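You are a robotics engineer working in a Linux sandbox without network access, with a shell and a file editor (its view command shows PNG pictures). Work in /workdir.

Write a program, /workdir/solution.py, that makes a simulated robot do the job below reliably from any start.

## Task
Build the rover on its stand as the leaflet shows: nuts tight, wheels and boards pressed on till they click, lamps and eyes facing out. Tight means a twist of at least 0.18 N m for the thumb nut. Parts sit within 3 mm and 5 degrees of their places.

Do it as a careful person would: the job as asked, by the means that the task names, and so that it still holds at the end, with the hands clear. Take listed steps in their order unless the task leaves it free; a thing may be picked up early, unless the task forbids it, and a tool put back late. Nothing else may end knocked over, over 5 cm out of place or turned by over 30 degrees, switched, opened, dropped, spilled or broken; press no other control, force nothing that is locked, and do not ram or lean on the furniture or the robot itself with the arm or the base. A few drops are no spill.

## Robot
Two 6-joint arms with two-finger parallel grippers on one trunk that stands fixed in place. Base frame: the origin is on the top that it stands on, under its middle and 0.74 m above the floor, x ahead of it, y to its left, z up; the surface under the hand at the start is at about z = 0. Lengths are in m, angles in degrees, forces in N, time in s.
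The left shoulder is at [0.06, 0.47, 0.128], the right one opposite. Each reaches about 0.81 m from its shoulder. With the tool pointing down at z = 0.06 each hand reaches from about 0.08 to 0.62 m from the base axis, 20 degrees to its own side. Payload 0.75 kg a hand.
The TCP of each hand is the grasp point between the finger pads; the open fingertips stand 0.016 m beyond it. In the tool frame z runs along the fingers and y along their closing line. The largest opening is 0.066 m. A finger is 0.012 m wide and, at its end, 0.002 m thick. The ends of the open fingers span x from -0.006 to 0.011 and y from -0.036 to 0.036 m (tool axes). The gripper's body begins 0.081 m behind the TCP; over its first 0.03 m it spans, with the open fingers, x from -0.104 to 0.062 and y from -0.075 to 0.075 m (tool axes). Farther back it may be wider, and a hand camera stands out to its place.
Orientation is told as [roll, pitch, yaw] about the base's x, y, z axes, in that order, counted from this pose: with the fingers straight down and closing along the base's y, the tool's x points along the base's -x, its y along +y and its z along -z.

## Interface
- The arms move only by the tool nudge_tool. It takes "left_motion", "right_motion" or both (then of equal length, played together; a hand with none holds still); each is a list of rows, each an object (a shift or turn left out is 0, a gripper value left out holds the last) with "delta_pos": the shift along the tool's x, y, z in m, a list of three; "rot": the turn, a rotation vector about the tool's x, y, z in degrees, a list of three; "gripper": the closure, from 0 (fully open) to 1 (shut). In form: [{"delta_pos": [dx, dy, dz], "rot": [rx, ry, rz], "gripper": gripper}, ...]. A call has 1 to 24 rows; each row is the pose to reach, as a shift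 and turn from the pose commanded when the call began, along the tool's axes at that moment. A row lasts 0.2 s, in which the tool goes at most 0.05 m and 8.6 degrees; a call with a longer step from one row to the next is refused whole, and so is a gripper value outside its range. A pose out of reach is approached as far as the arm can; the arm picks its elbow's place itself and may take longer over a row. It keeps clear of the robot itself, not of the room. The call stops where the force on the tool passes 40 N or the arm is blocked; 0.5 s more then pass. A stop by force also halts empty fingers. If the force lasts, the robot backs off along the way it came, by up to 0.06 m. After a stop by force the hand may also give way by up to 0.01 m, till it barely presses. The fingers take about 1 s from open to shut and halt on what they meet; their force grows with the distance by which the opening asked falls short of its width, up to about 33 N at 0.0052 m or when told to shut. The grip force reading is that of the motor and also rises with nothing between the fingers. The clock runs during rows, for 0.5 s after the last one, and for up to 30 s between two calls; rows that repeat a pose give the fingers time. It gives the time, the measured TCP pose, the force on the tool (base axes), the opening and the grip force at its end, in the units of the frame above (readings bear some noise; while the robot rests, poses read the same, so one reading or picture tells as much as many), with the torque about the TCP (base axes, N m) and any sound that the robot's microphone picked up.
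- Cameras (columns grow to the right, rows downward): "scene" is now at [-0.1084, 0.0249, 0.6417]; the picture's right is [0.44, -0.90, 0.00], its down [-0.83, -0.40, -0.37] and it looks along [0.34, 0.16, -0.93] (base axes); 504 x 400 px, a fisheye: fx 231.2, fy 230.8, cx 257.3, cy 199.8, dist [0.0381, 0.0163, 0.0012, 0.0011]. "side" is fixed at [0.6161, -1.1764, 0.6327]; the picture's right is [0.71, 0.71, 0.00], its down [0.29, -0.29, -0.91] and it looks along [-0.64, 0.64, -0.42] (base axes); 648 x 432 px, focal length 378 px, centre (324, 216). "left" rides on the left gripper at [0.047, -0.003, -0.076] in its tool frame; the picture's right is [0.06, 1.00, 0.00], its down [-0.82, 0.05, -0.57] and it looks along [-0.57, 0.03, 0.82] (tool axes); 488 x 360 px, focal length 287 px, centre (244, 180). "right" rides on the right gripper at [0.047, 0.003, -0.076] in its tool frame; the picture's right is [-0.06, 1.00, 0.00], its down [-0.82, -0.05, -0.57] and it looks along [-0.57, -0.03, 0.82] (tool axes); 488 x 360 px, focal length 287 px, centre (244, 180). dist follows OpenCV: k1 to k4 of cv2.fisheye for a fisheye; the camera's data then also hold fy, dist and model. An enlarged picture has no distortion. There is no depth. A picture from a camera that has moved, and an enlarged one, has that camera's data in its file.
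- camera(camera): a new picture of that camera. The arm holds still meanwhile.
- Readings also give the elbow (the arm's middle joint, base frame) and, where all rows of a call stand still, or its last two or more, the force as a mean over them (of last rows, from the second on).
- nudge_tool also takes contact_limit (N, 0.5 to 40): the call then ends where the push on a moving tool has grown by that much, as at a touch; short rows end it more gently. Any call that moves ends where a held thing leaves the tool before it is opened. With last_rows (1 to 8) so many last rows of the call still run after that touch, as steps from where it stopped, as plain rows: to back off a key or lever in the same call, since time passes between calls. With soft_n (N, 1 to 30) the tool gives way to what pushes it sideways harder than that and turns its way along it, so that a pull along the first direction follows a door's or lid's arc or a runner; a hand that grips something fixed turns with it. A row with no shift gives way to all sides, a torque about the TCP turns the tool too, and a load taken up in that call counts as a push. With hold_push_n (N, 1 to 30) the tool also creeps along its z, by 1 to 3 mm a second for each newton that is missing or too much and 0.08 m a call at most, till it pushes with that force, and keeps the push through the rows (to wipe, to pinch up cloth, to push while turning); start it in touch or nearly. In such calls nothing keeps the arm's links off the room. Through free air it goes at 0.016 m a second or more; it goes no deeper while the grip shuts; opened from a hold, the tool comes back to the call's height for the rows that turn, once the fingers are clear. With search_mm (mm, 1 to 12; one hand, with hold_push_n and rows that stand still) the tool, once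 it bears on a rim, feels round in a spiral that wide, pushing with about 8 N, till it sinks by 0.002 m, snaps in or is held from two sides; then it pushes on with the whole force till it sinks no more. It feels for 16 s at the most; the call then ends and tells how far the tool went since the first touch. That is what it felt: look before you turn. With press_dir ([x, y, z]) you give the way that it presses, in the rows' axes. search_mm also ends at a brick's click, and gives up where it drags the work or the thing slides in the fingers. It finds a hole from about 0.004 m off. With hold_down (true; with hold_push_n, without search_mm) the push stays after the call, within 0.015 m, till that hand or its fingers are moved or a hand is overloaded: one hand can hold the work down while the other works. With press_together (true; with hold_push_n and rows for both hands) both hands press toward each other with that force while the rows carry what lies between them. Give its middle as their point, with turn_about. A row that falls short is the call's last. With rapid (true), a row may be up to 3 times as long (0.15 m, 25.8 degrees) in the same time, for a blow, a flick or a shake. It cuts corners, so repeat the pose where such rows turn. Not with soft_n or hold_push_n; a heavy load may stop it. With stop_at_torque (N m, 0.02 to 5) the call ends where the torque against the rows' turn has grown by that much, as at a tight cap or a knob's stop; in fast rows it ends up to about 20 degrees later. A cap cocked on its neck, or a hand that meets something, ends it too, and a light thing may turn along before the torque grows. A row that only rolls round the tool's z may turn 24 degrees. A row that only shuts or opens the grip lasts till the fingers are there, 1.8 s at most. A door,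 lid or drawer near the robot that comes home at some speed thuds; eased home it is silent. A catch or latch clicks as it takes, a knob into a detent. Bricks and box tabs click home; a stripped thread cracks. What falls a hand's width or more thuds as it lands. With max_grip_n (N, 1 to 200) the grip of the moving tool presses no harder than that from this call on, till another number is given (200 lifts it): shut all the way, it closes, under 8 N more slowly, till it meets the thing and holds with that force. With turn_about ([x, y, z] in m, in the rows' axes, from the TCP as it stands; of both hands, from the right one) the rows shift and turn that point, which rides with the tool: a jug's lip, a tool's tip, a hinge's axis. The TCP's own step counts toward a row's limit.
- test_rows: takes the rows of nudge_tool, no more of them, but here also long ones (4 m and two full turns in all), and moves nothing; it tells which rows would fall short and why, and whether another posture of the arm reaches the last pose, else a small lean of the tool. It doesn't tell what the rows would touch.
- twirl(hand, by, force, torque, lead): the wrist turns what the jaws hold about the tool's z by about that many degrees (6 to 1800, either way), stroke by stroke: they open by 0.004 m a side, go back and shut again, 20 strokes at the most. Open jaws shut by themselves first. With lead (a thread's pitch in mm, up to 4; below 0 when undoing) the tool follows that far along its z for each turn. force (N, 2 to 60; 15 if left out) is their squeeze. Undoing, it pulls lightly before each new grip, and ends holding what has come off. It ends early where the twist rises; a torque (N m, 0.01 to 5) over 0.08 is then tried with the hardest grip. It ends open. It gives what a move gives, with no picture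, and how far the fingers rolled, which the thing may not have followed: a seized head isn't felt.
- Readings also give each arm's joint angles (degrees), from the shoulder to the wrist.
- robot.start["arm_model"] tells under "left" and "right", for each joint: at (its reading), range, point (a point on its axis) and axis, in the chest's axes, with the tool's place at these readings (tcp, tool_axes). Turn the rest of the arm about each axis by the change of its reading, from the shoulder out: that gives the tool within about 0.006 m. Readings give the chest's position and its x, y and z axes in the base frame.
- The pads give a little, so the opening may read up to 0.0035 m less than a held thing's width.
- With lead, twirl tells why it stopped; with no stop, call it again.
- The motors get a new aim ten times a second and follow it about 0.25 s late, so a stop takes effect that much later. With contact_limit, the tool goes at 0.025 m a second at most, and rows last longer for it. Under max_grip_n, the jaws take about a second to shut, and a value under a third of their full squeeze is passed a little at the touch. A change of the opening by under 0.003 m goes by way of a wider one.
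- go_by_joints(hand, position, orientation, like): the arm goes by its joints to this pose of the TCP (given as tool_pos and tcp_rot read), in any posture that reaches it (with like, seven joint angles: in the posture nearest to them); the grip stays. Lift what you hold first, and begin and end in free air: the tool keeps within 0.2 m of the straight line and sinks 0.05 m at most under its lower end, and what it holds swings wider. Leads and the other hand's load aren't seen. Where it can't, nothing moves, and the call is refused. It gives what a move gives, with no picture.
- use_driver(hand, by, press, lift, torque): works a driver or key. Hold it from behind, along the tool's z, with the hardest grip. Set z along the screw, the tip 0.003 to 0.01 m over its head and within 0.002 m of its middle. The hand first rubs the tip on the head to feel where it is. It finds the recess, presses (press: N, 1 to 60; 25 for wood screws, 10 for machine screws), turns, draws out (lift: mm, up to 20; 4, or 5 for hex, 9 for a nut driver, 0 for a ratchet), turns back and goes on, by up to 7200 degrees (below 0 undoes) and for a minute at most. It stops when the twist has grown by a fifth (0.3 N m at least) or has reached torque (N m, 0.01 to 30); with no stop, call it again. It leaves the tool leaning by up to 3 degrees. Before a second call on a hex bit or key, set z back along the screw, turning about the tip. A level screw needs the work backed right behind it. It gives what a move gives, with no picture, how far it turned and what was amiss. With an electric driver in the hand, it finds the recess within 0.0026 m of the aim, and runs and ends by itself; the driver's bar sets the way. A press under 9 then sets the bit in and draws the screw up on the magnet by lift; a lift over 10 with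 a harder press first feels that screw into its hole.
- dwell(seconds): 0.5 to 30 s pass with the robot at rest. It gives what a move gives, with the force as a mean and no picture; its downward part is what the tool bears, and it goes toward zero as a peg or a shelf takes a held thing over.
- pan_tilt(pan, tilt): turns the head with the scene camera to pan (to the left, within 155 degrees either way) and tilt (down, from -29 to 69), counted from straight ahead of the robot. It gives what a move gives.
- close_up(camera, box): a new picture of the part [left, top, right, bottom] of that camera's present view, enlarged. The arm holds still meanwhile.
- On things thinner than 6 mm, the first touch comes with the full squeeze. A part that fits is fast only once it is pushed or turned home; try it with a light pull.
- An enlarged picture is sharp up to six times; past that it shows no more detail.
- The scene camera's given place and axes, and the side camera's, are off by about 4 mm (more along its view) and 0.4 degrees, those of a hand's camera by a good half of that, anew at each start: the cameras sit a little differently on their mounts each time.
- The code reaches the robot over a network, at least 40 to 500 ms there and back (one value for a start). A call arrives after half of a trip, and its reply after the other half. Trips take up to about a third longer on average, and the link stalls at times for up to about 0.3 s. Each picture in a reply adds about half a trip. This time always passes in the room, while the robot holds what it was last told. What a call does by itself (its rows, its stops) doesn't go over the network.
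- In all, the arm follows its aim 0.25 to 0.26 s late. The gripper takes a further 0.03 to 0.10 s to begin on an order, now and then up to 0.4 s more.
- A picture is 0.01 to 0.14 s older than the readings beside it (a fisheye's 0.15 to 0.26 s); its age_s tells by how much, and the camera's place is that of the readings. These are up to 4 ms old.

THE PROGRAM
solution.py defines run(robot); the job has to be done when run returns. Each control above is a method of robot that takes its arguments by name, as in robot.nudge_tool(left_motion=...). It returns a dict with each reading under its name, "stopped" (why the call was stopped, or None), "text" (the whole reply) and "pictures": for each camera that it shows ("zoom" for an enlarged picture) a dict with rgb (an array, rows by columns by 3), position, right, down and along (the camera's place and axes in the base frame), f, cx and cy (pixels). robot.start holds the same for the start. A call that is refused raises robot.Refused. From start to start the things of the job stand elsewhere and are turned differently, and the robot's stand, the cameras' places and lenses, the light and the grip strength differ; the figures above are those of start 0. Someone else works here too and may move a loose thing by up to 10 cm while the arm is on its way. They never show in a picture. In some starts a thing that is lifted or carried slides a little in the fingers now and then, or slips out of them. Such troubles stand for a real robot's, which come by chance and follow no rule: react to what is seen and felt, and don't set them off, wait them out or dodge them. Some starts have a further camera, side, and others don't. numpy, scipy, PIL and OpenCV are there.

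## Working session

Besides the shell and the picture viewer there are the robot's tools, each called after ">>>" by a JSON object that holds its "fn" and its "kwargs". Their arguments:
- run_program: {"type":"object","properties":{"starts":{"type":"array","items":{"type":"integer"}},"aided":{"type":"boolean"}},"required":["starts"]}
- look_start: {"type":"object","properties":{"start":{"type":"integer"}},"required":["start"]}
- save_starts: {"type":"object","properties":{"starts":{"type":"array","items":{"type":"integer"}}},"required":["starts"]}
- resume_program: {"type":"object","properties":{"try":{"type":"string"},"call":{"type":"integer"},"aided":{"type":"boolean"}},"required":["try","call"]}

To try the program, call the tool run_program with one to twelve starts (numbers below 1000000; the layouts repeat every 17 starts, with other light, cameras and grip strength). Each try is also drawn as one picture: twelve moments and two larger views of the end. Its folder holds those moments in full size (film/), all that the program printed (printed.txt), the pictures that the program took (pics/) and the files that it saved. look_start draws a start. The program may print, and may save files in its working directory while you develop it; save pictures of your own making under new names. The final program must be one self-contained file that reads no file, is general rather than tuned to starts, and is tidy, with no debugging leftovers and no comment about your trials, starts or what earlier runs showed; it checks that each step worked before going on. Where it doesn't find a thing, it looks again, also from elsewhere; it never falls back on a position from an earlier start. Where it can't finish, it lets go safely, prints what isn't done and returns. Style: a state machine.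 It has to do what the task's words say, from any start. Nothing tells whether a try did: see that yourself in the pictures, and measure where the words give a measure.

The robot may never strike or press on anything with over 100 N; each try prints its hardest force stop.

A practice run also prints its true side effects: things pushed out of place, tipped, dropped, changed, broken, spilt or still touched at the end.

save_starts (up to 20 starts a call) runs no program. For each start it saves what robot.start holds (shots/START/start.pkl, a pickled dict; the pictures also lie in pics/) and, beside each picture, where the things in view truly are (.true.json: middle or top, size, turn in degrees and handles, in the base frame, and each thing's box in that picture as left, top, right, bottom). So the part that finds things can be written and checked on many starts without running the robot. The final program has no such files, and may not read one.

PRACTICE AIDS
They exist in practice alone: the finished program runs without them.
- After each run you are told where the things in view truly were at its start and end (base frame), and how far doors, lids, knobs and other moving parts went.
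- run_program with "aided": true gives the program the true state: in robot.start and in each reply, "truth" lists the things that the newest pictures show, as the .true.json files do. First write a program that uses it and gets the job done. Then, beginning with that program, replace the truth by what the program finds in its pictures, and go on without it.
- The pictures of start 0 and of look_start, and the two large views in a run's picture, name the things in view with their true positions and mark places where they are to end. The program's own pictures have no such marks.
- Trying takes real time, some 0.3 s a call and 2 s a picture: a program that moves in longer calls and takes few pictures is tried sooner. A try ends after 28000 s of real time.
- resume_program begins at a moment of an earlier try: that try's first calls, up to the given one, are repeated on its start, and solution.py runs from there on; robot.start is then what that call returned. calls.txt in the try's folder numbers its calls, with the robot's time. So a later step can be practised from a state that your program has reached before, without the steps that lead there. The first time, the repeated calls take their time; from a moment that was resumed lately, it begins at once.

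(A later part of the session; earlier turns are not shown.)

```bash
cd /workdir && cat src/e_arm.py
```

```text
# ---------------------------------------------------------------- the arms
# A hand's frame lies between the fingertips: y along the closing line, z up the fingers,
# x away from the hand's camera.

TCP_TO_HAND = shift(2.9, 0, 16) @ turn(y=180)


def tcp_pose(reply, side):
    axes = Rotation.from_euler('xyz', reply[side + '_tcp_rot'], degrees=True).as_matrix()
    return rigid(axes, np.multiply(reply[side + '_tool_pos'], 1e3)) @ turn(y=180)


def camera_pose(picture):
    return rigid(np.transpose([picture['right'], picture['down'], picture['along']]),
                 np.multiply(picture['position'], 1e3))


class Chain:
    """The kinematics of an arm's six joints."""

    JOINTS = [0, 1, 3, 4, 5, 6]
    LINK_KG = np.array([0, 0.8, 0.32, 0.41, 0.12, 0.65])

    def __init__(self, model, chest):
        self.at, self.limits = (np.array(model[key])[self.JOINTS] for key in ('at', 'range'))
        self.points = (np.array(model['point'])[self.JOINTS] + chest) * 1e3
        self.axes = unit(np.array(model['axis'])[self.JOINTS])
        self.hand = rigid(np.transpose(model['tool_axes']), np.add(model['tcp'], chest) * 1e3) @ TCP_TO_HAND

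    def links(self, joints):
        """The hand's pose, and a point on each joint's axis with that axis."""
        pose, points, axes = np.eye(4), [], []
        for point, axis, angle in zip(self.points, self.axes, joints - self.at):
            points.append(carry(pose, point))
            axes.append(pose[:3, :3] @ axis)
            pose = pose @ pivot(point, axis * angle)
        return pose @ self.hand, np.array(points), np.array(axes)

    def forward(self, joints):
        return self.links(joints)[0]

    def jacobian(self, joints):
        """The hand's pose, and its motion along and about its own axes for a degree of each joint."""
        pose, points, axes = self.links(joints)
        rotation = pose[:3, :3]
        return pose, np.hstack([np.radians(np.cross(axes, pose[:3, 3] - points)) @ rotation, axes @ rotation]).T

    def inverse(self, goal, joints):
        for _ in range(25):
            pose, jacobian = self.jacobian(joints)
            miss = untwist(inv(pose) @ goal)
            if np.abs(miss).max() < 2e-3:
                break
            change = np.linalg.solve(jacobian.T @ jacobian + 1e-4 * np.eye(6), jacobian.T @ miss)
            joints = joints + change / max(1, np.abs(change).max() / 25)
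        return joints

    def loads(self, joints):
        """The torque of the arm's weight about each joint, in N m."""
        _, points, axes = self.links(joints)
        middles = (points + np.vstack([points[1:], points[-1:]])) / 2
        levers = np.array([self.LINK_KG[j:] @ (middles[j:] - points[j]) for j in range(6)])
        return dot(np.cross(levers, [0, 0, -9.81e-3]), axes)


class Calibration:
    """A Kalman filter for where a hand truly is: it learns each joint's offset and sag, the
    shoulder's place, and a rest that holds only near the present posture."""

    OFFSET, SAG, SHOULDER, REST = slice(0, 6), slice(6, 12), slice(12, 15), slice(15, 21)
    REST_DOUBT = np.array([1, 1, 1, 0.2, 0.2, 0.25])
    PLAY = np.array([0.15, 0.15, 0.15, 0.05, 0.05, 0.05])

    def __init__(self, kinematics, joints):
        self.chain, self.joints, self.state = kinematics, joints, np.zeros(21)
        self.state[self.SAG] = 0, 0.03, 0.2, 0, 0, 0
        self.covariance = np.diag(np.r_[[2.5] * 6, 0.01, 0.1, 0.3, 1, 1, 0.01, 6, 6, 3, self.REST_DOUBT] ** 2)

    def bend(self, joints):
        return self.state[self.OFFSET] + self.state[self.SAG] * self.chain.loads(joints)

    def pose(self, joints):
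        return (shift(*self.state[self.SHOULDER]) @ self.chain.forward(joints + self.bend(joints))
                @ twist(self.state[self.REST]))

    def inverse(self, pose, joints):
        goal = shift(*-self.state[self.SHOULDER]) @ pose @ inv(twist(self.state[self.REST]))
        bent = self.chain.inverse(goal, joints + self.bend(joints))
        return bent - self.bend(bent - self.bend(bent))

    def slopes(self, joints):
        pose, jacobian = self.chain.jacobian(joints + self.bend(joints))
        return np.hstack([jacobian, jacobian * self.chain.loads(joints),
                          np.vstack([pose[:3, :3].T, np.zeros((3, 3))]), np.eye(6)])

    def covariance_at(self, joints):
        """The covariance, grown by the way gone since the last look."""
        way = norm((joints - self.joints) * [1, 1, 1, 0.5, 0.5, 0.3])
        return self.covariance + np.diag(np.r_[np.zeros(15), self.REST_DOUBT ** 2 * (1 - np.exp(-way / 20))])

    def doubt(self, joints):
        slopes = self.slopes(joints)
        return np.sqrt(np.diag(slopes @ self.covariance_at(joints) @ slopes.T))

    def unsettle(self, point, place, angle):
        """Allow for the site being off by about `place`, and turned about `point` by about `angle`."""
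        ways = np.zeros((3, 21))
        ways[:2, self.SHOULDER] = place * np.eye(2, 3)
        ways[2, 0] = angle
        ways[2, self.SHOULDER] = np.radians(angle) * np.cross(self.chain.axes[0], self.chain.points[0] - point)
        self.covariance = self.covariance + ways.T @ ways

    def learn(self, joints, seen, covariance):
        before, self.covariance, self.joints = self.state, self.covariance_at(joints), joints
        for _ in range(3):
            slopes = self.slopes(self.joints)
            miss = untwist(inv(self.pose(self.joints)) @ seen) + slopes @ (self.state - before)
            gain = self.covariance @ slopes.T @ np.linalg.inv(
                slopes @ self.covariance @ slopes.T + covariance + np.diag(self.PLAY ** 2))
            self.state = before + gain @ miss
        self.covariance = (np.eye(21) - gain @ slopes) @ self.covariance


class Trouble(Exception):
    """Something did not work out."""


class Stopped(Trouble):
    """A move ended early."""


class Link:
    """Calls the robot and keeps the sounds that it tells of."""

    def __init__(self, robot):
        self.robot, self.start, self.sounds = robot, robot.start, []

    def call(self, control, **arguments):
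        try:
            reply = getattr(self.robot, control)(**arguments)
        except self.robot.Refused as refusal:
            raise Trouble(f'{control} was refused: {refusal}') from refusal
        self.sounds += re.findall(r'\w+', ' '.join(re.findall(r'heard: (.*)', reply['text'])))
        return reply


class Arm:
    """Moves a hand to true poses, leading each joint by what weight and friction hold back."""

    OPEN = 66.0
    LEAST_ELBOW_BEND = 27.0
    WALL_Y = 548.0  # the left elbow must stay short of the wall
    MAST_BERTH = 160.0  # how far a swinging hand keeps from the head's mast

    def __init__(self, link, side):
        self.link, self.side, start = link, side, link.start
        self.chain = Chain(start['arm_model'][side], start['chest position'])
        self.joints = np.array(start[side + '_joint angles'])[Chain.JOINTS]
        self.calibration, self.sites, self.site = Calibration(self.chain, self.joints), {}, None
        self.hand = Body(side + ' hand', shape=GRIPPER_BODY)
        mount = inv(tcp_pose(start, side) @ TCP_TO_HAND) @ camera_pose(start['pictures'][side])
        self.camera = Body(side, self.hand, mount)
        self.pads = Body('pads', self.hand)  # what a held part rides on
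        self.fingers = [Body('finger', self.hand, shape=finger_shape(s)) for s in (1, -1)]
        self.home = shift(340, np.sign(self.chain.points[0, 1]) * 380, 190)  # out of the head's view
        self.aim, self.trim, self.known = self.joints, np.zeros(6), set()
        self.note(start)

    def note(self, reply):
        """Take in the readings of a reply."""
        self.reply = reply
        rounded = np.array(reply[self.side + '_joint angles'])[Chain.JOINTS]
        pose, jacobian = self.chain.jacobian(rounded)
        weights = 1 / np.array([0.12, 0.12, 0.12, 0.04, 0.04, 0.04])
        miss, jacobian = untwist(inv(pose) @ tcp_pose(reply, self.side) @ TCP_TO_HAND) * weights, jacobian.T * weights
        self.joints = rounded + np.linalg.solve(jacobian @ jacobian.T + np.eye(6) / 0.04 ** 2, jacobian @ miss)
        self.hand.pose = self.calibration.pose(self.joints)
        self.set_opening(reply[self.side + '_gripper_width'] * 1e3)

    def work_at(self, site):
        """From now on, reckon the hand's pose against this tray or stand."""
        if site not in self.sites:
            self.sites[site] = copy.copy(self.calibration)
            self.sites[site].unsettle(site.pose[:3, 3], 3, 1)
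        self.site, self.calibration = site, self.sites[site]
        self.note(self.reply)

    def set_opening(self, opening):
        self.opening = opening
        for finger, s in zip(self.fingers, (1, -1)):
            finger.local = shift(y=s * opening / 2)

    def reset_aim(self):
        """Give the motors a known aim at the present pose, unless that is too near the robot's body."""
        self.aim = self.joints + self.drag(self.joints)[0]
        tcp = self.chain.forward(self.aim) @ inv(TCP_TO_HAND) @ turn(y=180)
        with suppress(Trouble):
            self.note(self.link.call(
                'go_by_joints', hand=self.side, position=(tcp[:3, 3] / 1e3).tolist(),
                orientation=Rotation.from_matrix(tcp[:3, :3]).as_euler('xyz', degrees=True).tolist(),
                like=list(self.reply[self.side + '_joint angles'])))

    # Postures

    def distance(self, pose):
        """How far a pose is from the shoulder, and a little more while the arm is parked."""
        return norm((pose[:3, 3] - self.chain.points[0])[:2]) + 100 * self.is_parked()

    def is_parked(self):
        return norm((self.hand.pose - self.home)[:3, 3]) < 60

    def posture(self, pose):
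        """The joint readings, elbow up, that put the hand at a pose."""
        out = pose[:3, 3] - self.chain.points[0]
        seed = np.array([np.degrees(np.arctan2(out[1], out[0])) * self.chain.axes[0, 2], 0, 100, 0, 80, 0])
        seed[5] = heading(inv(self.chain.forward(seed)) @ pose) * dot(self.chain.axes[5], self.chain.hand[:3, 2])
        joints = self.calibration.inverse(pose, seed)
        return np.r_[joints[:5], wrap(joints[5])]

    def strain(self, joints, pose):
        """1 where the arm is stretched too far for a pose, -1 where its elbow nears the wall."""
        if joints[2] < self.LEAST_ELBOW_BEND or norm((self.calibration.pose(joints) - pose)[:3, 3]) > 1:
            return 1
        return -int(self.chain.links(joints + self.calibration.bend(joints))[1][2, 1] > self.WALL_Y)

    def reaches(self, pose, spare=4.0):
        joints, limits = self.posture(pose), self.chain.limits
        return not self.strain(joints, pose) and bool(np.all((joints > limits[:, 0] + spare) & (joints < limits[:, 1] - spare)))

    def clears_body(self, pose):
        """Whether the robot would let the hand go to a pose, with a little to spare."""
        aim = self.chain.forward(self.posture(pose))
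        inward = unit((self.chain.points[0] - aim[:3, 3]) * [1, 1, 0])
        rows = self.rows([shift(*4 * inward) @ shift(z=z) @ aim for z in (60, -2)])
        text = self.link.call('test_rows', **{self.side + '_motion': rows})['text']
        return 'fall short' not in text or ('another posture' in text and "robot's body" not in text)

    def leaned(self, pose):
        """The pose, leaned about the fingertips as far as it takes to ease the arm."""
        across = np.cross([0, 0, 1], unit((self.chain.points[0] - pose[:3, 3]) * [1, 1, 0]))
        for _ in range(20):
            strain = self.strain(self.posture(pose), pose)
            if not strain:
                break
            pose = pivot(pose[:3, 3], across * 3 * strain) @ pose
        return pose

    def line(self, joints, goal):
        """Postures along the straight line from a posture to a pose."""
        first = self.calibration.pose(joints)
        way, postures = untwist(inv(first) @ goal), [joints]
        for share in np.linspace(0, 1, 2 + int(np.abs(way).max() / 6))[1:]:
            postures.append(self.calibration.inverse(first @ twist(way * share), postures[-1]))
        return postures

    def swing(self, joints, goal):
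        """Postures along a level arc from a posture to a pose; a long one goes wide round the mast."""
        first, last, postures = self.calibration.pose(joints), self.posture(goal), []
        berth = self.MAST_BERTH * (norm(untwist(inv(first) @ goal) * [1, 1, 0, 1, 1, 2]) > 60)
        for between, height in zip(np.linspace(joints, last, 9), np.linspace(first[2, 3], goal[2, 3], 9)):
            pose = self.calibration.pose(between)
            outward = unit(pose[:2, 3]) * max(0, berth - norm(pose[:2, 3]))
            postures.append(self.calibration.inverse(self.leaned(shift(*outward, height - pose[2, 3]) @ pose), between))
        return postures + [last]

    def paced(self, postures, step):
        """One posture for each row: at most `step` mm apart, and closer at both ends."""
        poses = [self.chain.forward(joints) for joints in postures]
        ways = np.array([untwist(inv(a) @ b) for a, b in zip(poses, poses[1:])])
        gone = np.r_[0, np.cumsum(np.maximum(np.linalg.norm(ways[:, :3], axis=1),
                                             np.linalg.norm(ways[:, 3:], axis=1) * max(1, step / 7.2)))]
        for count in range(1, 400):
            ramp = np.minimum(np.arange(count), 8)
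            steps = np.minimum(step, np.minimum(4 * 2.5 ** ramp, 1.5 * 2.5 ** ramp[::-1]))
            if steps.sum() >= gone[-1]:
                break
        marks = np.cumsum(steps) / steps.sum() * gone[-1]
        return list(np.transpose([np.interp(marks, gone, column) for column in np.transpose(postures)]))

    # Aims

    def drag(self, joints):
        """The middle and the half width of the range in which each motor's aim leaves its joint at rest."""
        loads = self.chain.loads(joints)
        return (self.trim - 0.11 * loads - [0, 0.24, 0, 0, 0, 0],
                0.07 * np.abs(loads) + [0.1, 0.28, 0.1, 0.12, 0.15, 0.1])

    def rows(self, poses):
        back = TCP_TO_HAND @ inv(self.chain.forward(self.aim))
        steps = [untwist(back @ pose @ inv(TCP_TO_HAND)) for pose in poses]
        return [{'delta_pos': (step[:3] / 1e3).tolist(), 'rot': step[3:].tolist()} for step in steps]

    def send(self, aims, opening=None, **options):
        """Give the motors these aims, one for each row."""
        queue, before, pace = [], self.aim, 3 if options.get('rapid') else 1
        for aim in aims:
            way = untwist(inv(self.chain.forward(before)) @ self.chain.forward(aim))
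            queue += list(np.linspace(before, aim, 2 + int(max(norm(way[:3]) / 44, norm(way[3:]) / 8.2) / pace))[1:])
            before = aim
        for first in range(0, len(queue), 24):
            batch = queue[first:first + 24]
            rows = self.rows([self.chain.forward(aim) for aim in batch])
            if opening is not None:
                rows[0]['gripper'] = float(np.clip(1 - opening / self.OPEN, 0, 1))
            self.note(self.link.call('nudge_tool', **{self.side + '_motion': rows}, **options))
            self.aim = batch[-1]
            if self.reply['stopped'] or re.search('commanded pose|out of reach', self.reply['text']):
                self.aim = self.joints
                raise Stopped(self.reply['stopped'] or 'out of reach')

    def follow(self, postures, opening=None, **options):
        """Go through postures, one for each row."""
        aims, before = [], self.joints
        lead = self.aim - self.joints - self.drag(self.joints)[0]
        for joints in postures:
            middle, friction = self.drag(joints)
            lead, before = np.clip(np.clip(lead, -friction, friction) + 8 * (joints - before), -friction, friction), joints
            aims.append(joints + middle + lead)
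        self.send(aims, opening, **options)

    # Moves

    def move(self, goal, step=20.0, opening=None, free=True, **options):
        """Go straight to a pose. What a move through free air misses trims the next."""
        postures = self.paced(self.line(self.joints, goal), step)
        self.follow(postures, opening, **options)
        if free:
            self.trim = np.clip(0.9 * self.trim + 0.35 * (postures[-1] - self.joints), -0.5, 0.5)

    def travel(self, goal, height, opening=None):
        """Rise to a height, swing over, and come down to a pose."""
        here = self.hand.pose
        postures = self.line(self.joints, self.leaned(shift(z=max(0, height - here[2, 3])) @ here))
        postures += self.swing(postures[-1], self.leaned(shift(z=max(0, height - goal[2, 3])) @ goal))
        postures += self.line(postures[-1], self.leaned(goal))
        self.trim = self.trim / 2
        self.follow(self.paced(postures, 36), opening)

    def wiggle(self, goal, way, radius):
        """Circle round a pose, across a way, and end in its middle."""
        first = unit(np.cross(way, [0.3, 0.5, 0.8]))
        postures = [self.joints]
        for row in range(1, 23):
            out = np.cos(row) * first + np.sin(row) * np.cross(way, first)
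            postures.append(self.calibration.inverse(shift(*radius * np.sin(np.pi * row / 22) * out) @ goal, postures[-1]))
        self.follow(postures[1:])

    def settle(self, goal, across, along, way=(0, 0, 1), tries=6):
        """Move to a pose again and again till the hand is near enough, across and along a way."""
        for _ in range(tries):
            miss = goal[:3, 3] - self.hand.pose[:3, 3]
            turned = norm(untwist(inv(goal) @ self.hand.pose)[3:])
            if norm(np.cross(miss, way)) < across and abs(dot(miss, way)) < along and turned < 0.8:
                break
            self.move(goal, 2)

    def relax(self):
        """Take off any push."""
        self.send(np.linspace(self.aim, self.joints + self.drag(self.joints)[0], 3)[1:])

    def grip(self, opening, **options):
        self.send([self.aim] * 2, opening, **options)

    def roll(self, wrist, opening, **options):
        """Set the opening, then turn the last joint alone to an angle."""
        aims = np.linspace(self.aim, np.r_[self.aim[:5], wrist], 2 + int(abs(wrist - self.aim[5]) / 23))
        self.send(aims, opening, rapid=True, **options)

    def farthest_roll(self, most):
        """The angle to which the last joint can go, by up to `most`, before the hand nears the robot's body."""
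        for by in most, 0.7 * most, 0.4 * most:
            rows = [{'rot': [0, 0, float(-angle)]} for angle in np.linspace(0, by + 3 * np.sign(by), 7)[1:]]
            if 'fall short' not in self.link.call('test_rows', **{self.side + '_motion': rows})['text']:
                return self.aim[5] + by
        return self.aim[5] + 0.2 * most

    def twist(self):
        """The torque that the last joint bears beyond its friction, from its motor and from its lag, in N m."""
        return (self.reply[self.side + '_wrist_torque'][2] + 0.125 * (self.joints - self.aim)[5]) / 2 - 0.06
```

```bash
cd /workdir && cat src/f_bench.py
```

```text
# ---------------------------------------------------------------- the bench

FLAT = np.array([1, 1, 0, 0, 0, 1.0])  # the ways in which a resting thing can move


@dataclass
class Guess:
    """Where a part may be: `rise` higher than thought and turned by `nod` about y, give or take `doubt` along
    and about each axis. To be believed, a guess has to meet more of the part's edges by the share `handicap`."""

    doubt: tuple
    handicap: float = 0.0
    rise: float = 0.0
    nod: float = 0.0


UNMOVED = (Guess((0.7, 0.7, 0.1, 0.1, 0.1, 1)),)
RESTING = Guess((2, 2, 0.3, 0.2, 0.2, 3)), Guess((5, 5, 0.5, 1, 1, 10), 0.1)
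FALLEN = Guess((4, 4, 0.5, 1, 1, 8)), Guess((4, 4, 5, 12, 12, 8), 0.15)
GRIPPED = Guess((0.7, 0.4, 0.15, 0.3, 0.7, 0.7)), Guess((2.5, 0.5, 0.5, 1, 1, 1), 0.1)
SEATED = (*UNMOVED, *(Guess((3, 3, 3, 6, 6, 6), 0.13, rise) for rise in (0, 4)))
PERCHED = (*UNMOVED, *(Guess((3, 3, 3, 6, 6, 6), 0.03, rise) for rise in (0, 4)))
CARRIED = (Guess((0.12, 0.3, 0.5, 0.3, 0.8, 0.5)),
           *(Guess((0.2, 0.3, 1.2, 0.3, 0.8, 0.5), 0.05, rise) for rise in (-1.5, -3.5, -6)),
           *(Guess((0.2, 0.3, 1.5, 0.3, 0.8, 0.5), 0.12, rise) for rise in (2.5, 6, 11)),
           Guess((2.5, 0.5, 2, 1, 0.8, 1), 0.12),
           *(Guess((2, 0.5, 2, 1, 8, 1), 0.3, nod=nod) for nod in (-12, 12)))


def fisheye_pixel(picture, point):
    x, y, z = carry(inv(camera_pose(picture)), point)
    angle = np.arctan2(np.hypot(x, y), z)
    radius = angle * (1 + picture['dist'] @ angle ** np.array([2, 4, 6, 8])) / np.hypot(x, y)
    return np.array([picture['cx'] + picture['f'] * radius * x, picture['cy'] + picture['fy'] * radius * y])


def grid(x, y, z, pitch):
    xs, ys = np.meshgrid(np.arange(*x, float(pitch)), np.arange(*y, float(pitch)), indexing='ij')
    return np.stack([xs, ys, np.full_like(xs, z)], axis=-1)


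def grown(mask, by):
    return cv2.dilate(mask.astype(np.uint8), np.ones((2 * by + 1,) * 2, np.uint8)) > 0


def tints(image):
    """Brightness and two colour differences, which count for more."""
    return image.astype(np.float32) @ np.array([[0.33, 1, 0.75], [0.33, -1, 0.75], [0.33, 0, -1.5]], np.float32)


class Chart:
    """The pictures taken from the place of the first, drawn as a map of a level plane."""

    def __init__(self, views, x, y, height, pitch):
        self.eye, self.height, self.pitch = views[0].camera.pose[:3, 3], height, pitch
        self.points = grid(x, y, height, pitch)
        self.image, best = np.zeros(self.points.shape) + WOOD, np.full(self.points.shape[:2], np.inf)
        for view in views:
            pixels = view.project(self.points)[0]
            off_centre = np.abs(pixels - view.centre).max(-1)
            better = view.contains(pixels, 0) & (off_centre < best) & (norm(view.camera.pose[:3, 3] - self.eye) < 5)
            blurred = cv2.GaussianBlur(view.smooth, (0, 0), 0.4 * pitch)
            self.image[better], best[better] = view.sample(pixels, blurred)[better], off_centre[better]

    def paint(self, bodies, points):
        """Which points of the plane the bodies cover, and with what colour."""
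        _, which, _, colour = cast(bodies, self.eye, unit(points.reshape(-1, 3) - self.eye))
        return (which >= 0).reshape(points.shape[:2]), np.nan_to_num(colour, nan=120).reshape(points.shape)

    def blank(self, bodies):
        """Paint things that are already found out of the map."""
        inside = grown(self.paint(bodies, self.points)[0], 2)
        ring = grown(inside, 4) & ~inside
        if ring.any():
            self.image[inside] = np.median(self.image[ring], axis=0)

    def match(self, bodies, ground, reach):
        """How much the bodies look like the map at best, and the shift within `reach` that takes them there."""
        corners = np.vstack([body.corners for body in bodies]) - self.eye
        corners = self.eye + corners * (self.height - self.eye[2]) / corners[:, 2:]
        points = grid(*zip(corners.min(0)[:2] - 4 * self.pitch, corners.max(0)[:2] + 4 * self.pitch), self.height, self.pitch)
        points = points[:len(self.points), :self.points.shape[1]]
        covered, colour = self.paint(bodies, points)
        portrait = cv2.GaussianBlur(tints(np.where(covered[..., None], colour, ground)), (0, 0), 0.7)
        score = cv2.matchTemplate(tints(self.image), portrait, cv2.TM_CCOEFF_NORMED, mask=grown(covered, 3).astype(np.uint8))
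        shifts = self.points[:len(score), :score.shape[1]] - points[0, 0]
        score = np.where((score < 1) & (np.linalg.norm(shifts, axis=-1) < reach), score, -1)
        return score.max(), shift(*shifts.reshape(-1, 3)[score.argmax()])


class Bench:
    """What stands where, as the cameras tell it."""

    AREA = (-140, 420), (-520, 520)

    def __init__(self, link, arms):
        self.link, self.arms = link, arms
        self.table = Body('table', shape=Shape(Solid((-200, 600), (-600, 600), (-200, 0), WOOD, weight=0), spacing=50))
        self.head = Body('scene')
        self.stand = Body('stand', shape=stand_shape())
        self.trays, self.parts = [], []
        for name, (shape, parts) in PACKING.items():
            self.trays.append(Body(name, shape=shape))
            self.parts += [Body(key, self.trays[-1], place, form) for key, (form, place) in parts.items()]
        self.sites = [*self.trays, self.stand]
        self.things = [*self.sites, *self.parts]
        self.scene = [self.table, *self.things]
        self.named = {thing.name: thing for thing in self.things}

    def group(self, base):
        return [thing for thing in self.things if thing.rides_on(base)]

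    def site_of(self, thing):
        return next(site for site in self.sites if thing.rides_on(site))

    def site_near(self, point):
        return min(self.sites, key=lambda site: site.shape.distance(carry(inv(site.pose), [point]), 1e3))

    def packed(self, part):
        """Where a part lay in its tray."""
        return next(self.named[tray].pose @ parts[part.name][1] for tray, (_, parts) in PACKING.items() if part.name in parts)

    def top(self, site):
        return max(thing.corners[:, 2].max() for thing in self.group(site))

    def ground(self, spot):
        """The height of the table or of a tray's floor."""
        return TRAY_FLOOR * any(tray.shape.distance(carry(inv(tray.pose), [[*spot, 1]]), 1) < 0 for tray in self.trays)

    # How far a step has got

    def seat(self, step):
        return self.named[step.base].pose @ step.seat

    def way(self, step):
        return self.named[step.base].pose[:3, :3] @ step.way

    def short(self, step):
        """How far the part still has to go."""
        return dot((self.seat(step) - self.named[step.part].pose)[:3, 3], self.way(step))

    def is_within(self, step, short):
        """Whether the part is in line with its seat, turned as it should be, and at most this far short of it."""
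        seat, pose, way = self.seat(step), self.named[step.part].pose, self.way(step)
        turns = np.array([untwist(pose @ like @ inv(seat))[3:] for like in step.likes])
        turned = np.linalg.norm(np.cross(turns, way) if step.is_round else turns, axis=1).min()
        return turned < 4 and norm(np.cross((pose - seat)[:3, 3], way)) < 2.5 and -2 < self.short(step) < short

    def is_entered(self, step):
        return self.is_within(step, max(2.5, step.entry - 2.5))

    def is_home(self, step):
        return self.is_within(step, 2)

    # From the head

    def overview(self, points=((120, 270, 0), (120, 0, 0), (120, -270, 0))):
        """Enlarged pictures from the head around points, and the head's pose as it is told."""
        wide = self.link.call('camera', camera='scene')['pictures']['scene']
        views = []
        for point in points:
            middle = np.clip(fisheye_pixel(wide, point), 66, np.array(wide['rgb'].shape[1::-1]) - 66)
            box = [int(v) for v in (*(middle - 66), *(middle + 66))]
            picture = self.link.call('close_up', camera='scene', box=box)['pictures']['zoom']
            views.append(View(picture, Body('zoom', self.head, inv(camera_pose(wide)) @ camera_pose(picture))))
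        return views, camera_pose(wide)

    def sweep(self, site, chart, reach, most):
        """Shift a site within `reach`, and turn it by up to `most`, to where it looks most like the map."""
        for angles in np.arange(-most, most, 9), np.arange(-6, 7, 2):
            first, tried = site.pose, []
            for angle in angles:
                site.pose = first @ turn(z=angle)
                score, move = chart.match(self.group(site), WOOD, reach)
                tried.append((score, move @ site.pose))
            site.pose, reach = max(tried, key=itemgetter(0))[1], 30

    def survey(self):
        """Find both trays and the stand. Tells whether all three are sure."""
        views, self.head.pose = self.overview()
        chart = Chart(views, *self.AREA, 8, 4)
        for site in self.sites:
            site.pose = shift(*np.mean(self.AREA, axis=1))
            self.sweep(site, chart, np.inf, 90 if site is self.stand else 180)
            chart.blank(self.group(site))
            Fit(views, self.group(site), [self.table, *self.group(site)], {site: FLAT * 5}, (8, 4))
        free = {self.head: [4, 4, 6, 0.4, 0.4, 0.4], **{site: FLAT * 50 for site in self.sites}}
        fit = Fit(views, self.things, self.scene, free, (5, 3))
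        return all(fit.match(self.group(site))[0] > 0.45 for site in self.sites)

    def refind(self, site):
        """See whether a tray or the stand has been moved. The last millimetres are left to the hands."""
        chart, before = Chart(self.overview()[0], *self.AREA, 8, 4), site.pose
        for other in self.sites:
            if other is not site:
                chart.blank(self.group(other))
        self.sweep(site, chart, 160, 63)
        fit = self.locate(self.overview([site.middle])[0], self.group(site), site, FLAT * 5,
                          [np.eye(4), inv(site.pose) @ before], 10)
        moved = fit.match()[0] > 0.45 and norm(untwist(inv(before) @ site.pose)) > 4
        if not moved:
            site.pose = before
        for arm in self.arms:
            if site in arm.sites:
                arm.sites[site].unsettle(site.pose[:3, 3], 3, 1)
                arm.known.discard(site)

    # From a hand

    def views(self, arm, part=None):
        """A picture from a hand's camera, and an enlarged one of a small part."""
        wide = self.link.call('camera', camera=arm.side)['pictures'][arm.side]
        views = [View(wide, arm.camera, arm.fingers)]
        if part is not None and part.shape.size < LARGE:
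            size = 2 * views[0].centre + 1
            half = size / (5.2 if part.shape.size < 45 else 3.8)
            middle = np.clip(views[0].project(part.middle)[0], half, size - half)
            box = [int(v) for v in (*(middle - half), *(middle + half))]
            picture = self.link.call('close_up', camera=arm.side, box=box)['pictures']['zoom']
            views.append(View(picture, Body('zoom', arm.camera, inv(camera_pose(wide)) @ camera_pose(picture)), arm.fingers))
        return views

    def locate(self, views, bodies, mover, doubt, offsets=(np.eye(4),), slide=0):
        """Fit `mover` from each offset in turn till one is good, and keep the best."""
        first, wide, tried = mover.local, [view for view in views if view.f < 1.5 * views[0].f], []
        for offset in offsets:
            mover.local = first @ offset
            fit = Fit(wide, bodies, self.scene, {mover: doubt}, (12, 6, 4) if slide > 20 else (6, 4), slide)
            tried.append((fit.match()[0], mover.local))
            if tried[-1][0] > 0.72:
                break
        mover.local = max(tried, key=itemgetter(0))[1]
        return Fit(views, bodies, self.scene, {mover: doubt}, (5, 3))

    def locate_part(self, views, part, guesses):
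        """Correct where a part is, with what rides on it, by the best of the guesses. Their doubts hold
        for the pads that hold the part, or else for level axes through its middle. Gives the share of
        its edges that were met, less the handicap."""
        base = mover = part.parent
        if all(base is not arm.pads for arm in self.arms):
            mover = Body('middle', local=shift(*part.middle))
        part.attach(mover)
        first, best = mover.pose, (-1, mover.pose)
        for guess in guesses:
            if best[0] < 0.98 - guess.handicap:
                mover.pose = shift(z=guess.rise) @ first @ turn(y=guess.nod)
                slide = (0, 8, 22)[np.searchsorted([0.5, 2], max(guess.doubt[:3]))]
                share = self.locate(views, self.group(part), mover, guess.doubt, slide=slide).match()[0]
                best = max(best, (share - guess.handicap, mover.pose), key=itemgetter(0))
        share, mover.pose = best
        part.attach(base)
        return share

    def locate_hand(self, arm, views, but=None):
        """Correct where a hand is from what its camera sees of its site. Gives the share of the
        site's edges that were met; one part may be left out of that."""
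        doubt = 1.3 * arm.calibration.doubt(arm.joints) + [0.3, 0.3, 0.1, 0.03, 0.03, 0.1]
        offsets = [twist(doubt * [0, 0, up, 0, 0, about]) for up in (0, 0.6, -0.6) for about in (0, 0.8, -0.8)]
        sure, group = doubt[:3].max() < 1.5, self.group(arm.site)
        fit = self.locate(views, group, arm.hand, doubt, offsets[:1] if sure else offsets,
                          0 if sure else np.clip(4 * doubt[:3].max(), 10, 50))
        share, seen = fit.match([thing for thing in group if not thing.rides_on(but)])
        share = max(share, fit.match()[0])
        if share > 0.5:
            arm.calibration.learn(arm.joints, arm.hand.pose, 2 * fit.covariance)
        arm.note(arm.reply)
        return share if seen > 40 else 1.0

    def locate_camera(self, arm):
        """Correct how a camera sits on its hand from the open fingers. Tells whether they were seen."""
        arm.set_opening(Arm.OPEN + 0.15)
        views = self.views(arm, Body('gap', arm.hand, shape=Shape(Solid(span(5), span(Arm.OPEN / 2), span(5), ANY))))
        Fit(views[:1], arm.fingers, [], {arm.camera: [3, 3, 3, 0.01, 0.01, 0.2]}, (14, 8, 4), slide=20)
        return Fit(views, arm.fingers, [], {arm.camera: [3, 3, 3, 0.05, 0.05, 0.2]}, (6, 4, 3)).match()[0] > 0.6

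    # Lost parts

    def candidates(self, part, views, centre, radius, pitch, before):
        """Scored poses in which a part may lie within a radius of a point, the likeliest first.
        It is a little likelier to stand upright, and to be turned as in the pose `before`."""
        reach = radius + 0.75 * part.shape.size
        chart = Chart(views, span(min(reach, 330), centre[0]), span(reach, centre[1]), centre[2], pitch)
        others = [thing for thing in self.scene if not thing.rides_on(part)]
        for other in self.parts:
            if other is not part and (not other.rides_on(self.stand) or other.shape.size == part.shape.size):
                chart.blank([other])
        found = []
        for rest in part.shape.resting_poses():
            rough = []
            for angle, ground in product(range(0, 360, 12), (GREY, WOOD)):
                part.pose = turn(z=heading(before) + angle) @ rest
                part.pose = shift(*centre - part.middle) @ part.pose
                score, move = chart.match([part], ground, radius)
                rough.append((score + 0.02 * (angle == 0), move @ part.pose))
            for score, pose in distinct(rough, part.shape, 12, 50)[:5]:
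                part.pose = pose
                ray = unit(part.middle - chart.eye)
                ground = chart.eye[2] + ray[2] * min(cast(others, chart.eye, ray[None])[0][0], -chart.eye[2] / ray[2])
                ground = ground if ground > 15 else self.ground(part.middle[:2])
                part.pose = shift(*ray * (ground + carry(rest, part.shape.middle)[2] - part.middle[2]) / ray[2]) @ pose
                share = self.locate_part(views, part, FALLEN)
                seen = sum(Edges(view, [part], self.scene).weight.sum() for view in views)
                odds = 1 + 0.05 * (lean(part.pose) < 30) + 0.07 * (norm(untwist(inv(before) @ part.pose)[3:]) < 50)
                found.append((share * np.sqrt(max(score, 0)) * (seen / 100) ** 0.2 * odds, part.pose))
        return distinct(found, part.shape, 20, 360)

    # Room

    def room(self, arm, pose, opening, but=None):
        """The room that a hand would have at a pose, leaving out a part and what rides on it."""
        pieces = [(arm.hand.shape, pose)]
        pieces += [(finger.shape, pose @ shift(y=s * opening / 2)) for finger, s in zip(arm.fingers, (1, -1))]
        return min(thing.shape.gap(shape, inv(thing.pose) @ place)
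                   for thing in self.scene if not thing.rides_on(but) for shape, place in pieces)

    def is_free(self, part, pose):
        """Whether a part could be set down at a pose."""
        return all(thing.shape.gap(part.shape, inv(thing.pose) @ shift(z=3) @ pose) > 2.5
                   for thing in self.things if thing is not part)

    def hang(self, arm, pose):
        """How far below the fingertips the hand or what it holds would reach at a pose, with some to spare."""
        held = [thing for thing in (arm.hand, *self.things) if thing.rides_on(arm.hand)]
        lowest = min(carry(pose @ inv(arm.hand.pose), thing.corners)[:, 2].min() - 0.1 * thing.shape.size for thing in held)
        return max(0, pose[2, 3] - lowest)

    def travel_height(self, arm, goal):
        """How high the fingertips must go to pass over all things on the way to a pose."""
        way = np.linspace(arm.hand.pose[:2, 3], goal[:2, 3], 12)
        tops = [thing.corners[:, 2].max() for thing in self.things if not thing.rides_on(arm.hand)
                and np.linalg.norm(way[:, None] - thing.corners[:, :2], axis=-1).min() < 130]
        return max(tops, default=0) + max(self.hang(arm, arm.hand.pose), self.hang(arm, goal)) + 20


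def distinct(scored, shape, apart, turned):
    """Scored poses of a shape, best first, without those that are much like a better one."""
    kept = []
    for score, pose in sorted(scored, key=itemgetter(0), reverse=True):
        if all(norm(carry(pose - other, shape.middle)) > apart or norm(untwist(inv(other) @ pose)[3:]) > turned
               for _, other in kept):
            kept.append((score, pose))
    return kept
```

```bash
cd /workdir && cat src/g_leaflet.py src/h_planner.py && cat tools/stub.py tools/build.sh && cat dev/harness.py
```

```text
# ---------------------------------------------------------------- the leaflet

@dataclass
class Grip:
    """A way to hold a part: the pads meet it at `point`, `width` apart, with the hand turned
    by `yaw` and the fingertips `depth` beyond the point. Grips of low `cost` are preferred;
    `back_cost` is added when the hand is turned half round, so that its camera sees the other side."""

    point: tuple
    yaw: float
    width: float
    depth: float
    cost: float = 0.0
    back_cost: float = 0.0


@dataclass(eq=False)
class Step:
    """`part` goes to `seat` on `base`, along `way` in the base's axes. It first meets its
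    lead-in `entry` before it is home; `finish` names the state that takes it from there."""

    part: str
    base: str
    seat: np.ndarray
    entry: float
    grips: tuple
    finish: str = 'lower'
    likes: tuple = (np.eye(4),)  # turns that leave the part as it is
    way: tuple = (0, 0, -1)
    presses: tuple = (4, 8, 12)  # how far beyond home the hand aims, which sets the force

    @property
    def is_round(self):
        return len(self.likes) > 2


EIGHTHS = tuple(turn(z=angle) for angle in range(0, 360, 45))
SPACER_LIKES = EIGHTHS + tuple(pivot(SPACER.middle, (180, 0, 0)) @ like for like in EIGHTHS)
WHEEL_LIKES = tuple(turn(y=angle) for angle in range(0, 360, 30))
MOTOR_GRIPS = (Grip((-1, 0, 16), 0, 18.8, 4.5), Grip((-0.15, 0, 14), 90, 63.5, 4.5, 6))
WHEEL_GRIPS = (Grip((0, 0, 0), 90, 59.6, 9),)
SPACER_GRIPS = tuple(Grip((0, 0, 20), yaw, 15.9, 7) for yaw in (0, 45, 90, 135))
BATTERY_GRIPS = (Grip((0, 0, 20), 90, 57.4, 5), Grip((0, 0, 26), 0, 33.6, 2.5, 3))
NUT_GRIPS = (Grip((-0.8, 0, 10), 0, 25.2, 4),)
COMPUTER_GRIPS = (Grip((0, 0, 8), 0, 29.6, 2.5), Grip((0, 0, 6), 90, 59.6, 3.5, 3))
GREEN_BOARD_GRIPS = (Grip((0, 0, 5), 0, 29.6, 3), Grip((0, 0, 6), 90, 60, 3, 3))
SMALL_BOARD_GRIPS = (Grip((0, 0, 6), 0, 21.7, 3.5), Grip((0, 0, 6), 90, 15.7, 3.5, 3))
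BAR_GRIPS = (Grip((-1.5, 0, 13), 0, 51.6, 4, back_cost=1.5), Grip((0, 0, 13), 90, 6.3, 4, 3))
FINDER_GRIPS = (Grip((0, 0, 14), 0, 43.8, 5), Grip((-3.5, 12, 18), 90, 15, 3, 3))

LEAFLET = (
    Step('chassis', 'stand', shift(z=31), 8, (Grip((-8, 0, 12), 0, 41, 6),)),
    Step('right motor', 'chassis', shift(9, -30, 3), 15.2, MOTOR_GRIPS),
    Step('left motor', 'chassis', shift(9, 30, 3), 15.2, MOTOR_GRIPS),
    Step('right wheel', 'right motor', shift(-21, -27, 11.2), 7.3, WHEEL_GRIPS, 'press',
         WHEEL_LIKES, (0, 1, 0), (1.5, 3, 4.5)),
    Step('left wheel', 'left motor', shift(-21, 27, 11.2) @ turn(z=180), 7.3, WHEEL_GRIPS, 'press',
         WHEEL_LIKES, (0, -1, 0), (1.5, 3, 4.5)),
    Step('rear spacer', 'chassis', shift(54, 0, 3), 48, SPACER_GRIPS, likes=SPACER_LIKES),
    Step('front spacer', 'chassis', shift(-54, 0, 3), 48, SPACER_GRIPS, likes=SPACER_LIKES),
    Step('battery', 'chassis', shift(z=3), 15.2, BATTERY_GRIPS, likes=EIGHTHS[::4]),
    Step('deck', 'chassis', shift(z=37), 14, (Grip((-5, 0, 4), 0, 59.8, 5),)),
    Step('rear nut', 'chassis', shift(54, 0, 40), 11, NUT_GRIPS, 'screw', EIGHTHS),
    Step('front nut', 'chassis', shift(-54, 0, 40), 11, NUT_GRIPS, 'screw', EIGHTHS),
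    Step('computer', 'deck', shift(z=3), 5.8, COMPUTER_GRIPS, 'press'),
    Step('green board', 'computer', shift(z=11), 4.3, GREEN_BOARD_GRIPS, 'press'),
    Step('purple board', 'green board', shift(18, 0, 9.8), 4.9, SMALL_BOARD_GRIPS, 'press', presses=(0.7, 3, 7)),
    Step('blue board', 'green board', shift(-18, 0, 9.8), 4.9, SMALL_BOARD_GRIPS, 'press', presses=(0.7, 3, 7)),
    Step('left light bar', 'deck', shift(0, 24.3, 3) @ turn(z=-90), 4.6, BAR_GRIPS),
    Step('right light bar', 'deck', shift(0, -24.3, 3) @ turn(z=90), 4.6, BAR_GRIPS),
    Step('range finder', 'deck', shift(-76, 0, 3), 6.7, FINDER_GRIPS),
)


# ---------------------------------------------------------------- planning

@dataclass
class Plan:
    """How a step is done: by which arm, with the hand at `hold` in the part's frame, after
    that frame is renamed by the turn `like`."""

    step: Step
    arm: Arm
    width: float
    hold: np.ndarray
    like: np.ndarray

    def resembles(self, other):
        return self.arm is other.arm and norm(untwist(inv(self.hold) @ other.hold)) < 10


class Planner:
    """Finds an arm and a grip that take a part to its seat, or else to a better place.
    A grip that is twice among the `failed` plans is not tried again."""

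    TAKING_GAP, LEAVING_GAP = 16.0, 7.0  # how much wider than a part the fingers stand

    def __init__(self, bench, step, arms=(), failed=()):
        self.bench, self.step, self.part = bench, step, bench.named[step.part]
        self.arms, self.failed, self.likes, self.answers = arms, failed, step.likes, {}

    def direct(self):
        """A plan that needs only one grip, with the hand about upright."""
        bench, step, part = self.bench, self.step, self.part
        if bench.is_entered(step):
            part.pose, self.likes = rigid(bench.seat(step)[:3, :3], part.pose[:3, 3]), step.likes[:1]
        return next(self.transfers(part.pose, [step], 32), None)

    def plan(self):
        relays = () if self.bench.is_entered(self.step) else self.relays()
        return self.direct() or next(chain(relays, self.transfers(self.part.pose, [self.step], 55)), None)

    def holds(self):
        """Each cost, width and hold. A steep hold takes the part at half height."""
        for grip, spin, tilt in product(self.step.grips, (0, 180), np.arange(-180, 180, 7.5)):
            steep = abs(tilt) > 32
            point = (*grip.point[:2], self.part.shape.middle[2]) if steep else grip.point
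            for rank, depth in enumerate((grip.depth, 0, -2.5) if steep else [grip.depth]):
                hold = shift(*point) @ turn(z=grip.yaw + spin) @ turn(y=tilt) @ shift(z=-depth)
                yield grip.cost + grip.back_cost * bool(spin) + 2 * rank, grip.width, hold

    def transfers(self, pose, steps, most_lean):
        """The plans that work for any of these steps from a pose, the easiest first."""
        def effort(hand):
            return lean(hand) / 10 + abs(heading(hand)) / 90

        seats, options = np.array([self.bench.seat(step) for step in steps]), []
        for like, (cost, width, hold) in product(self.likes, list(self.holds())):
            first = pose @ like @ hold
            if lean(first) < most_lean:
                cost += effort(first) + lean(like) / 30
                for index in np.flatnonzero(seats[:, 2] @ hold[:, 2] > np.cos(np.radians(most_lean))):
                    last = seats[index] @ hold
                    options.append((cost + effort(last) + norm((last - first)[:2, 3]) / 100, steps[index], width, hold, like))
        options = sorted(options, key=itemgetter(0))[:6000]
        for arm in sorted(self.arms, key=lambda arm: arm.distance(pose)):
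            plans = (Plan(step, arm, *grasp) for _, step, *grasp in options)
            yield from (plan for plan in plans if self.works(plan, pose))

    def works(self, plan, pose):
        arm, step = plan.arm, plan.step
        first, last = pose @ plan.like @ plan.hold, self.bench.seat(step) @ plan.hold
        before = shift(*self.bench.way(step) * -(step.entry + 4)) @ last
        hands = (first, last) if self.bench.way(step)[2] < -0.5 else (first, last, before)
        return ((step.finish != 'screw' or lean(plan.hold) < 1)
                and sum(plan.resembles(other) for other in self.failed) < 2
                and all(self.ask(Arm.reaches, arm, hand) for hand in (first, shift(z=22) @ first, last, before))
                and all(self.ask(self.has_room, arm, hand, plan.width + gap)
                        for hand in (first, last) for gap in (self.LEAVING_GAP, 2))
                and (step is self.step or self.helps(step))
                and all(self.ask(Arm.clears_body, arm, hand) for hand in hands))

    def ask(self, question, arm, hand, *more):
        """Ask a question about a hand's pose only once."""
        key = question, arm, tuple((hand * [100, 100, 100, 2]).round().ravel()), more
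        if key not in self.answers:
            self.answers[key] = question(arm, hand, *more)
        return self.answers[key]

    def has_room(self, arm, hand, opening):
        return self.bench.room(arm, hand, min(Arm.OPEN, opening), self.part) > 0.7

    def helps(self, relay):
        """Whether a relay sets the part more upright, or where it can be taken to its seat."""
        if relay not in self.answers:
            self.answers[relay] = self.askew(self.part.pose) > 25 or any(self.transfers(self.bench.seat(relay), [self.step], 32))
        return self.answers[relay]

    def askew(self, pose):
        return min(lean(pose @ like) for like in self.likes)

    def relays(self):
        """The plans that set the part down to take it anew: where it was packed, or on free ground."""
        bench, part = self.bench, self.part
        rests = [rest for rest in part.shape.resting_poses() if lean(rest) < max(25, self.askew(part.pose) - 45)]
        spots = [part.middle[:2], *product((110, 170, 230), range(-240, 241, 60))]
        poses = [shift(*spot, bench.ground(spot)) @ turn(z=angle) @ rest
                 for spot, rest, angle in product(spots, rests, range(0, 360, 45))]
        poses = [bench.packed(part), *(pose for pose in poses if bench.is_free(part, pose))]
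        yield from self.transfers(part.pose, [self.setting_down(pose) for pose in poses], 55 if self.askew(part.pose) > 25 else 32)

    def setting_down(self, pose):
        site = self.bench.site_near(pose[:3, 3])
        return replace(self.step, base=site.name, seat=inv(site.pose) @ pose, entry=8, finish='lower', way=(0, 0, -1))
import sys
sys.path.insert(0,'/workdir/dev')
import harness
def run(robot): harness.go(robot,stop=lambda J:harness.G.clock>2700 or J.setbacks>5)
# concatenates src/*.py into the self-contained solution.py
cat /workdir/src/*.py > /workdir/solution.py && python3 -c "import ast;ast.parse(open('/workdir/solution.py').read())" && wc -l /workdir/solution.py
# development wrapper: logs states, moves and fits; saves overlays and checkpoints for resume_program
import lib,traceback
from lib import *
G=type('G',(),dict(n=0,clock=0.,robot=None,job=None,k=0,f=None,truth=None,quiet=False))
def say(*a):
    if G.f is None: G.f=open('log.txt','a')
    print(f'{G.n:4d} {G.clock:6.0f}',*[' '.join(str(x).split()) for x in a],file=G.f,flush=True)
SKIP=('left_','right_','clock','chest','head pan','left joints','right joints','truth')
def wrapper(): return W
class Wrap:
    def __reduce__(s): return (wrapper,())
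    def __getattr__(s,n):
        if n.startswith('__'): raise AttributeError(n)
        if n in('start','Refused'): return getattr(G.robot,n)
        def f(**k):
            G.n+=1
            try: r=getattr(G.robot,n)(**k)
            except G.robot.Refused as e: say('!! refused',n,e);raise
            G.clock=r.get('clock',G.clock)
            if r.get('truth'): G.truth=r['truth']
            if n not in('camera','close_up','test_rows') or 'heard' in r['text']:
                t=[l for l in r['text'].split('\n') if l and not l.startswith(SKIP) and l!='every row is in reach']
                if t: say('  >>',n,' | '.join(t)[:600])
            return r
        return f
W=Wrap()
def hook(cls,name,after):
    old=getattr(cls,name)
    def new(self,*a,**k):
        if G.job is None: return old(self,*a,**k)
        pre=after(self,None,a,k,True);r=old(self,*a,**k);after(self,(r,pre),a,k,False);return r
    setattr(cls,name,new)
def h_locate(B,r,a,k,before):
    views,bodies,mover=a[:3]
    if before: return mover.local
    fit,first=r;J=G.job;G.k+=1;extra=''
    if G.quiet: return
    if J.todo and J.plan and bodies==[J.part]:
        P=J.part;e=untwist(inv(J.seat())@P.pose);extra=f'| seat {e.round(1)}' if norm(e[:3])<100 else ''
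        if P.rides_on(J.arm.hand): extra+=f' hold {untwist(inv(J.arm.hand.pose)@P.pose@J.plan.hold).round(1)}'
    say(f'  fit#{G.k}',mover.name,untwist(inv(first)@mover.local).round(1),'m %.2f/%d'%fit.match(),extra)
    for i,v in enumerate(views):
        if not hasattr(v,'im'): v.im=gam(v.rgb);v.file=f'ov/{G.n-len(views)+1+i:04d}_{J.todo[0].part.replace(" ","-") if J.todo else "end"}_{J.state}.jpg'
    for e in fit.edges:
        for p,b in zip(e.view.project(e.world())[0],e.misses(2.)[1]):
            cv2.circle(e.view.im,tuple((p*16).astype(int).tolist()),11,((0,255,0) if len(bodies)>1 else (0,220,255)) if b>.35 else (255,0,255),-1,cv2.LINE_AA,4)
    for v in views: cv2.imwrite(v.file,v.im[:,:,::-1] if v.camera.rides_on(B.head) else v.im[::-1,::-1,::-1],[1,92])
def h_move(A,r,a,k,before):
    if not before: say('  move',A.side[0],'to',a[0][:3,3].round(),'miss',untwist(inv(a[0])@A.hand.pose).round(1),'F',np.round(A.reply[A.side+'_ft_force']))
def h_wiggle(A,r,a,k,before):
    if before: return A.hand.pose
    say('  wiggle',a[2],'went',untwist(inv(r[1])@A.hand.pose).round(1),'F',np.round(A.reply[A.side+'_ft_force']))
def h_grip(A,r,a,k,before):
    if before: return A.hand.pose
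    say('  grip',a[0],'->',round(A.opening,1),A.reply[A.side+'_finger_force'],'went',untwist(inv(r[1])@A.hand.pose).round(1))
def h_cand(B,r,a,k,before):
    G.quiet=before
    if before: return time.time()
    part,views=a[:2];keep=part.pose
    say('  candidates %.0fs'%(time.time()-r[1]),*[f'{s:.2f} {carry(p,part.shape.middle).round()} {untwist(p)[3:].round()};' for s,p in r[0][:4]])
    pickle.dump((G.job,a),open(f'raw/cand{G.n:04d}.pk','wb'))
    im=gam(views[0].rgb)
    for (s,p),c in zip(r[0],((0,255,0),(0,220,255),(255,0,255))):
        part.pose=p;e=Edges(views[0],[part],[part],3)
        for q in e.pixels: cv2.circle(im,tuple((q*16).astype(int).tolist()),8,c,-1,cv2.LINE_AA,4)
    part.pose=keep;cv2.imwrite(f'ov/{G.n:04d}_cand.jpg',im[:,:,::-1])
hook(Bench,'candidates',h_cand)
_roll=Arm.roll
def roll(a,w,opening,**k):
    try: _roll(a,w,opening,**k)
    finally:
        J=G.job;say('  roll','%.1f'%a.joints[5],'lag',(a.aim-a.joints)[5].round(2),'axis',(carry(a.hand.pose,[2.9,0,0])-J.seat()[:3,3]).round(1),'T',a.reply[a.side+'_wrist_torque'][2],round(a.twist(),2),round(a.opening,1))
Arm.roll=roll
def _ti(s,*a):
    Exception.__init__(s,*a);say('!! trouble',type(s).__name__,*a)
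Trouble.__init__=_ti
def h_refind(B,r,a,k,before):
    if not before: say("  refind",a[0].name,a[0].pose[:3,3].round(1),round(heading(a[0].pose),1))
hook(Bench,'refind',h_refind)
hook(Bench,'locate',h_locate);hook(Arm,'move',h_move);hook(Arm,'travel',h_move);hook(Arm,'wiggle',h_wiggle);hook(Arm,'grip',h_grip)
def setstate(J,s):
    J.__dict__['state']=s
    if G.job is not J: return
    say('==',s,J.todo[0].part if J.todo else '',f'{J.arm.side[0]} yaw {heading(J.part.pose@J.plan.hold):.0f}>{heading(J.seat()@J.plan.hold):.0f} tilt {lean(J.plan.hold):.0f} w {J.plan.width} {J.plan.step.finish if J.is_final() else J.seat()[:3,3].round()}' if s=='approach' else '')
    pickle.dump(J,open(f'ck/{G.n:04d}.pkl','wb'))
    if G.stop and G.stop(J): raise SystemError('stop')
Job.state=property(lambda J:J.__dict__['state'],setstate)
_views=Bench.views
def views(B,arm,*a,**k):
    V=_views(B,arm,*a,**k)
    pickle.dump((arm.side,[(cv2.imencode('.png',v.rgb)[1],v.f,v.centre,v.camera.local) for v in V],{b.name:(b.parent and b.parent.name,b.local) for b in B.things+[arm.pads]},arm.hand.pose,arm.opening,arm.calibration.doubt(arm.joints),G.job.state,G.job.todo and G.job.todo[0].part,G.truth,arm.site and arm.site.name,arm.joints,arm.calibration.state),open(f'raw/{G.n:04d}.pkl','wb'))
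    return V
Bench.views=views
SH={}
for nm,(sh,ps) in PACKING.items(): SH[nm]=sh;SH.update({k:v[0] for k,v in ps.items()})
def getshape(k): return SH.get(k)
Shape.__reduce__=lambda s:(getshape,(next((k for k,v in SH.items() if v is s),None),))
def go(robot,resume=None,prep=None,stop=None):
    G.robot=robot;G.stop=stop;t0=time.time()
    for d in('ov','ck','raw'): os.makedirs(d,exist_ok=True)
    if resume:
        J=pickle.load(open(resume,'rb'));G.n=int(resume[-8:-4]);F=Bench(W,J.arms);J.bench.stand.shape=F.stand.shape;J.bench.table.shape=F.table.shape
        fin=J.plan and J.todo and J.is_final();J.todo=[t if t.finish=='squeeze' else s for t in J.todo for s in LEAFLET if s.part==t.part]
        if fin: J.plan.step=J.todo[0]
        for a in J.arms:
            a.hand.shape=GRIPPER_BODY
            for f,s in zip(a.fingers,(1,-1)): f.shape=finger_shape(s)
    else: J=Job(W)
    G.job=J
    try:
        if prep: prep(J)
        J.run()
    except Exception as e:
        say('!!',repr(e));G.f.write(traceback.format_exc())
        try:
            W.dwell(seconds=2);r=W.camera(camera='scene');pickle.dump((r,W.camera(camera=J.arm.side)),open('end.pkl','wb'))
        except Exception: pass
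        print('FAILED',J.state,J.todo and J.todo[0].part,repr(e))
    print(f'real {time.time()-t0:.0f} left {len(J.todo)}')
```

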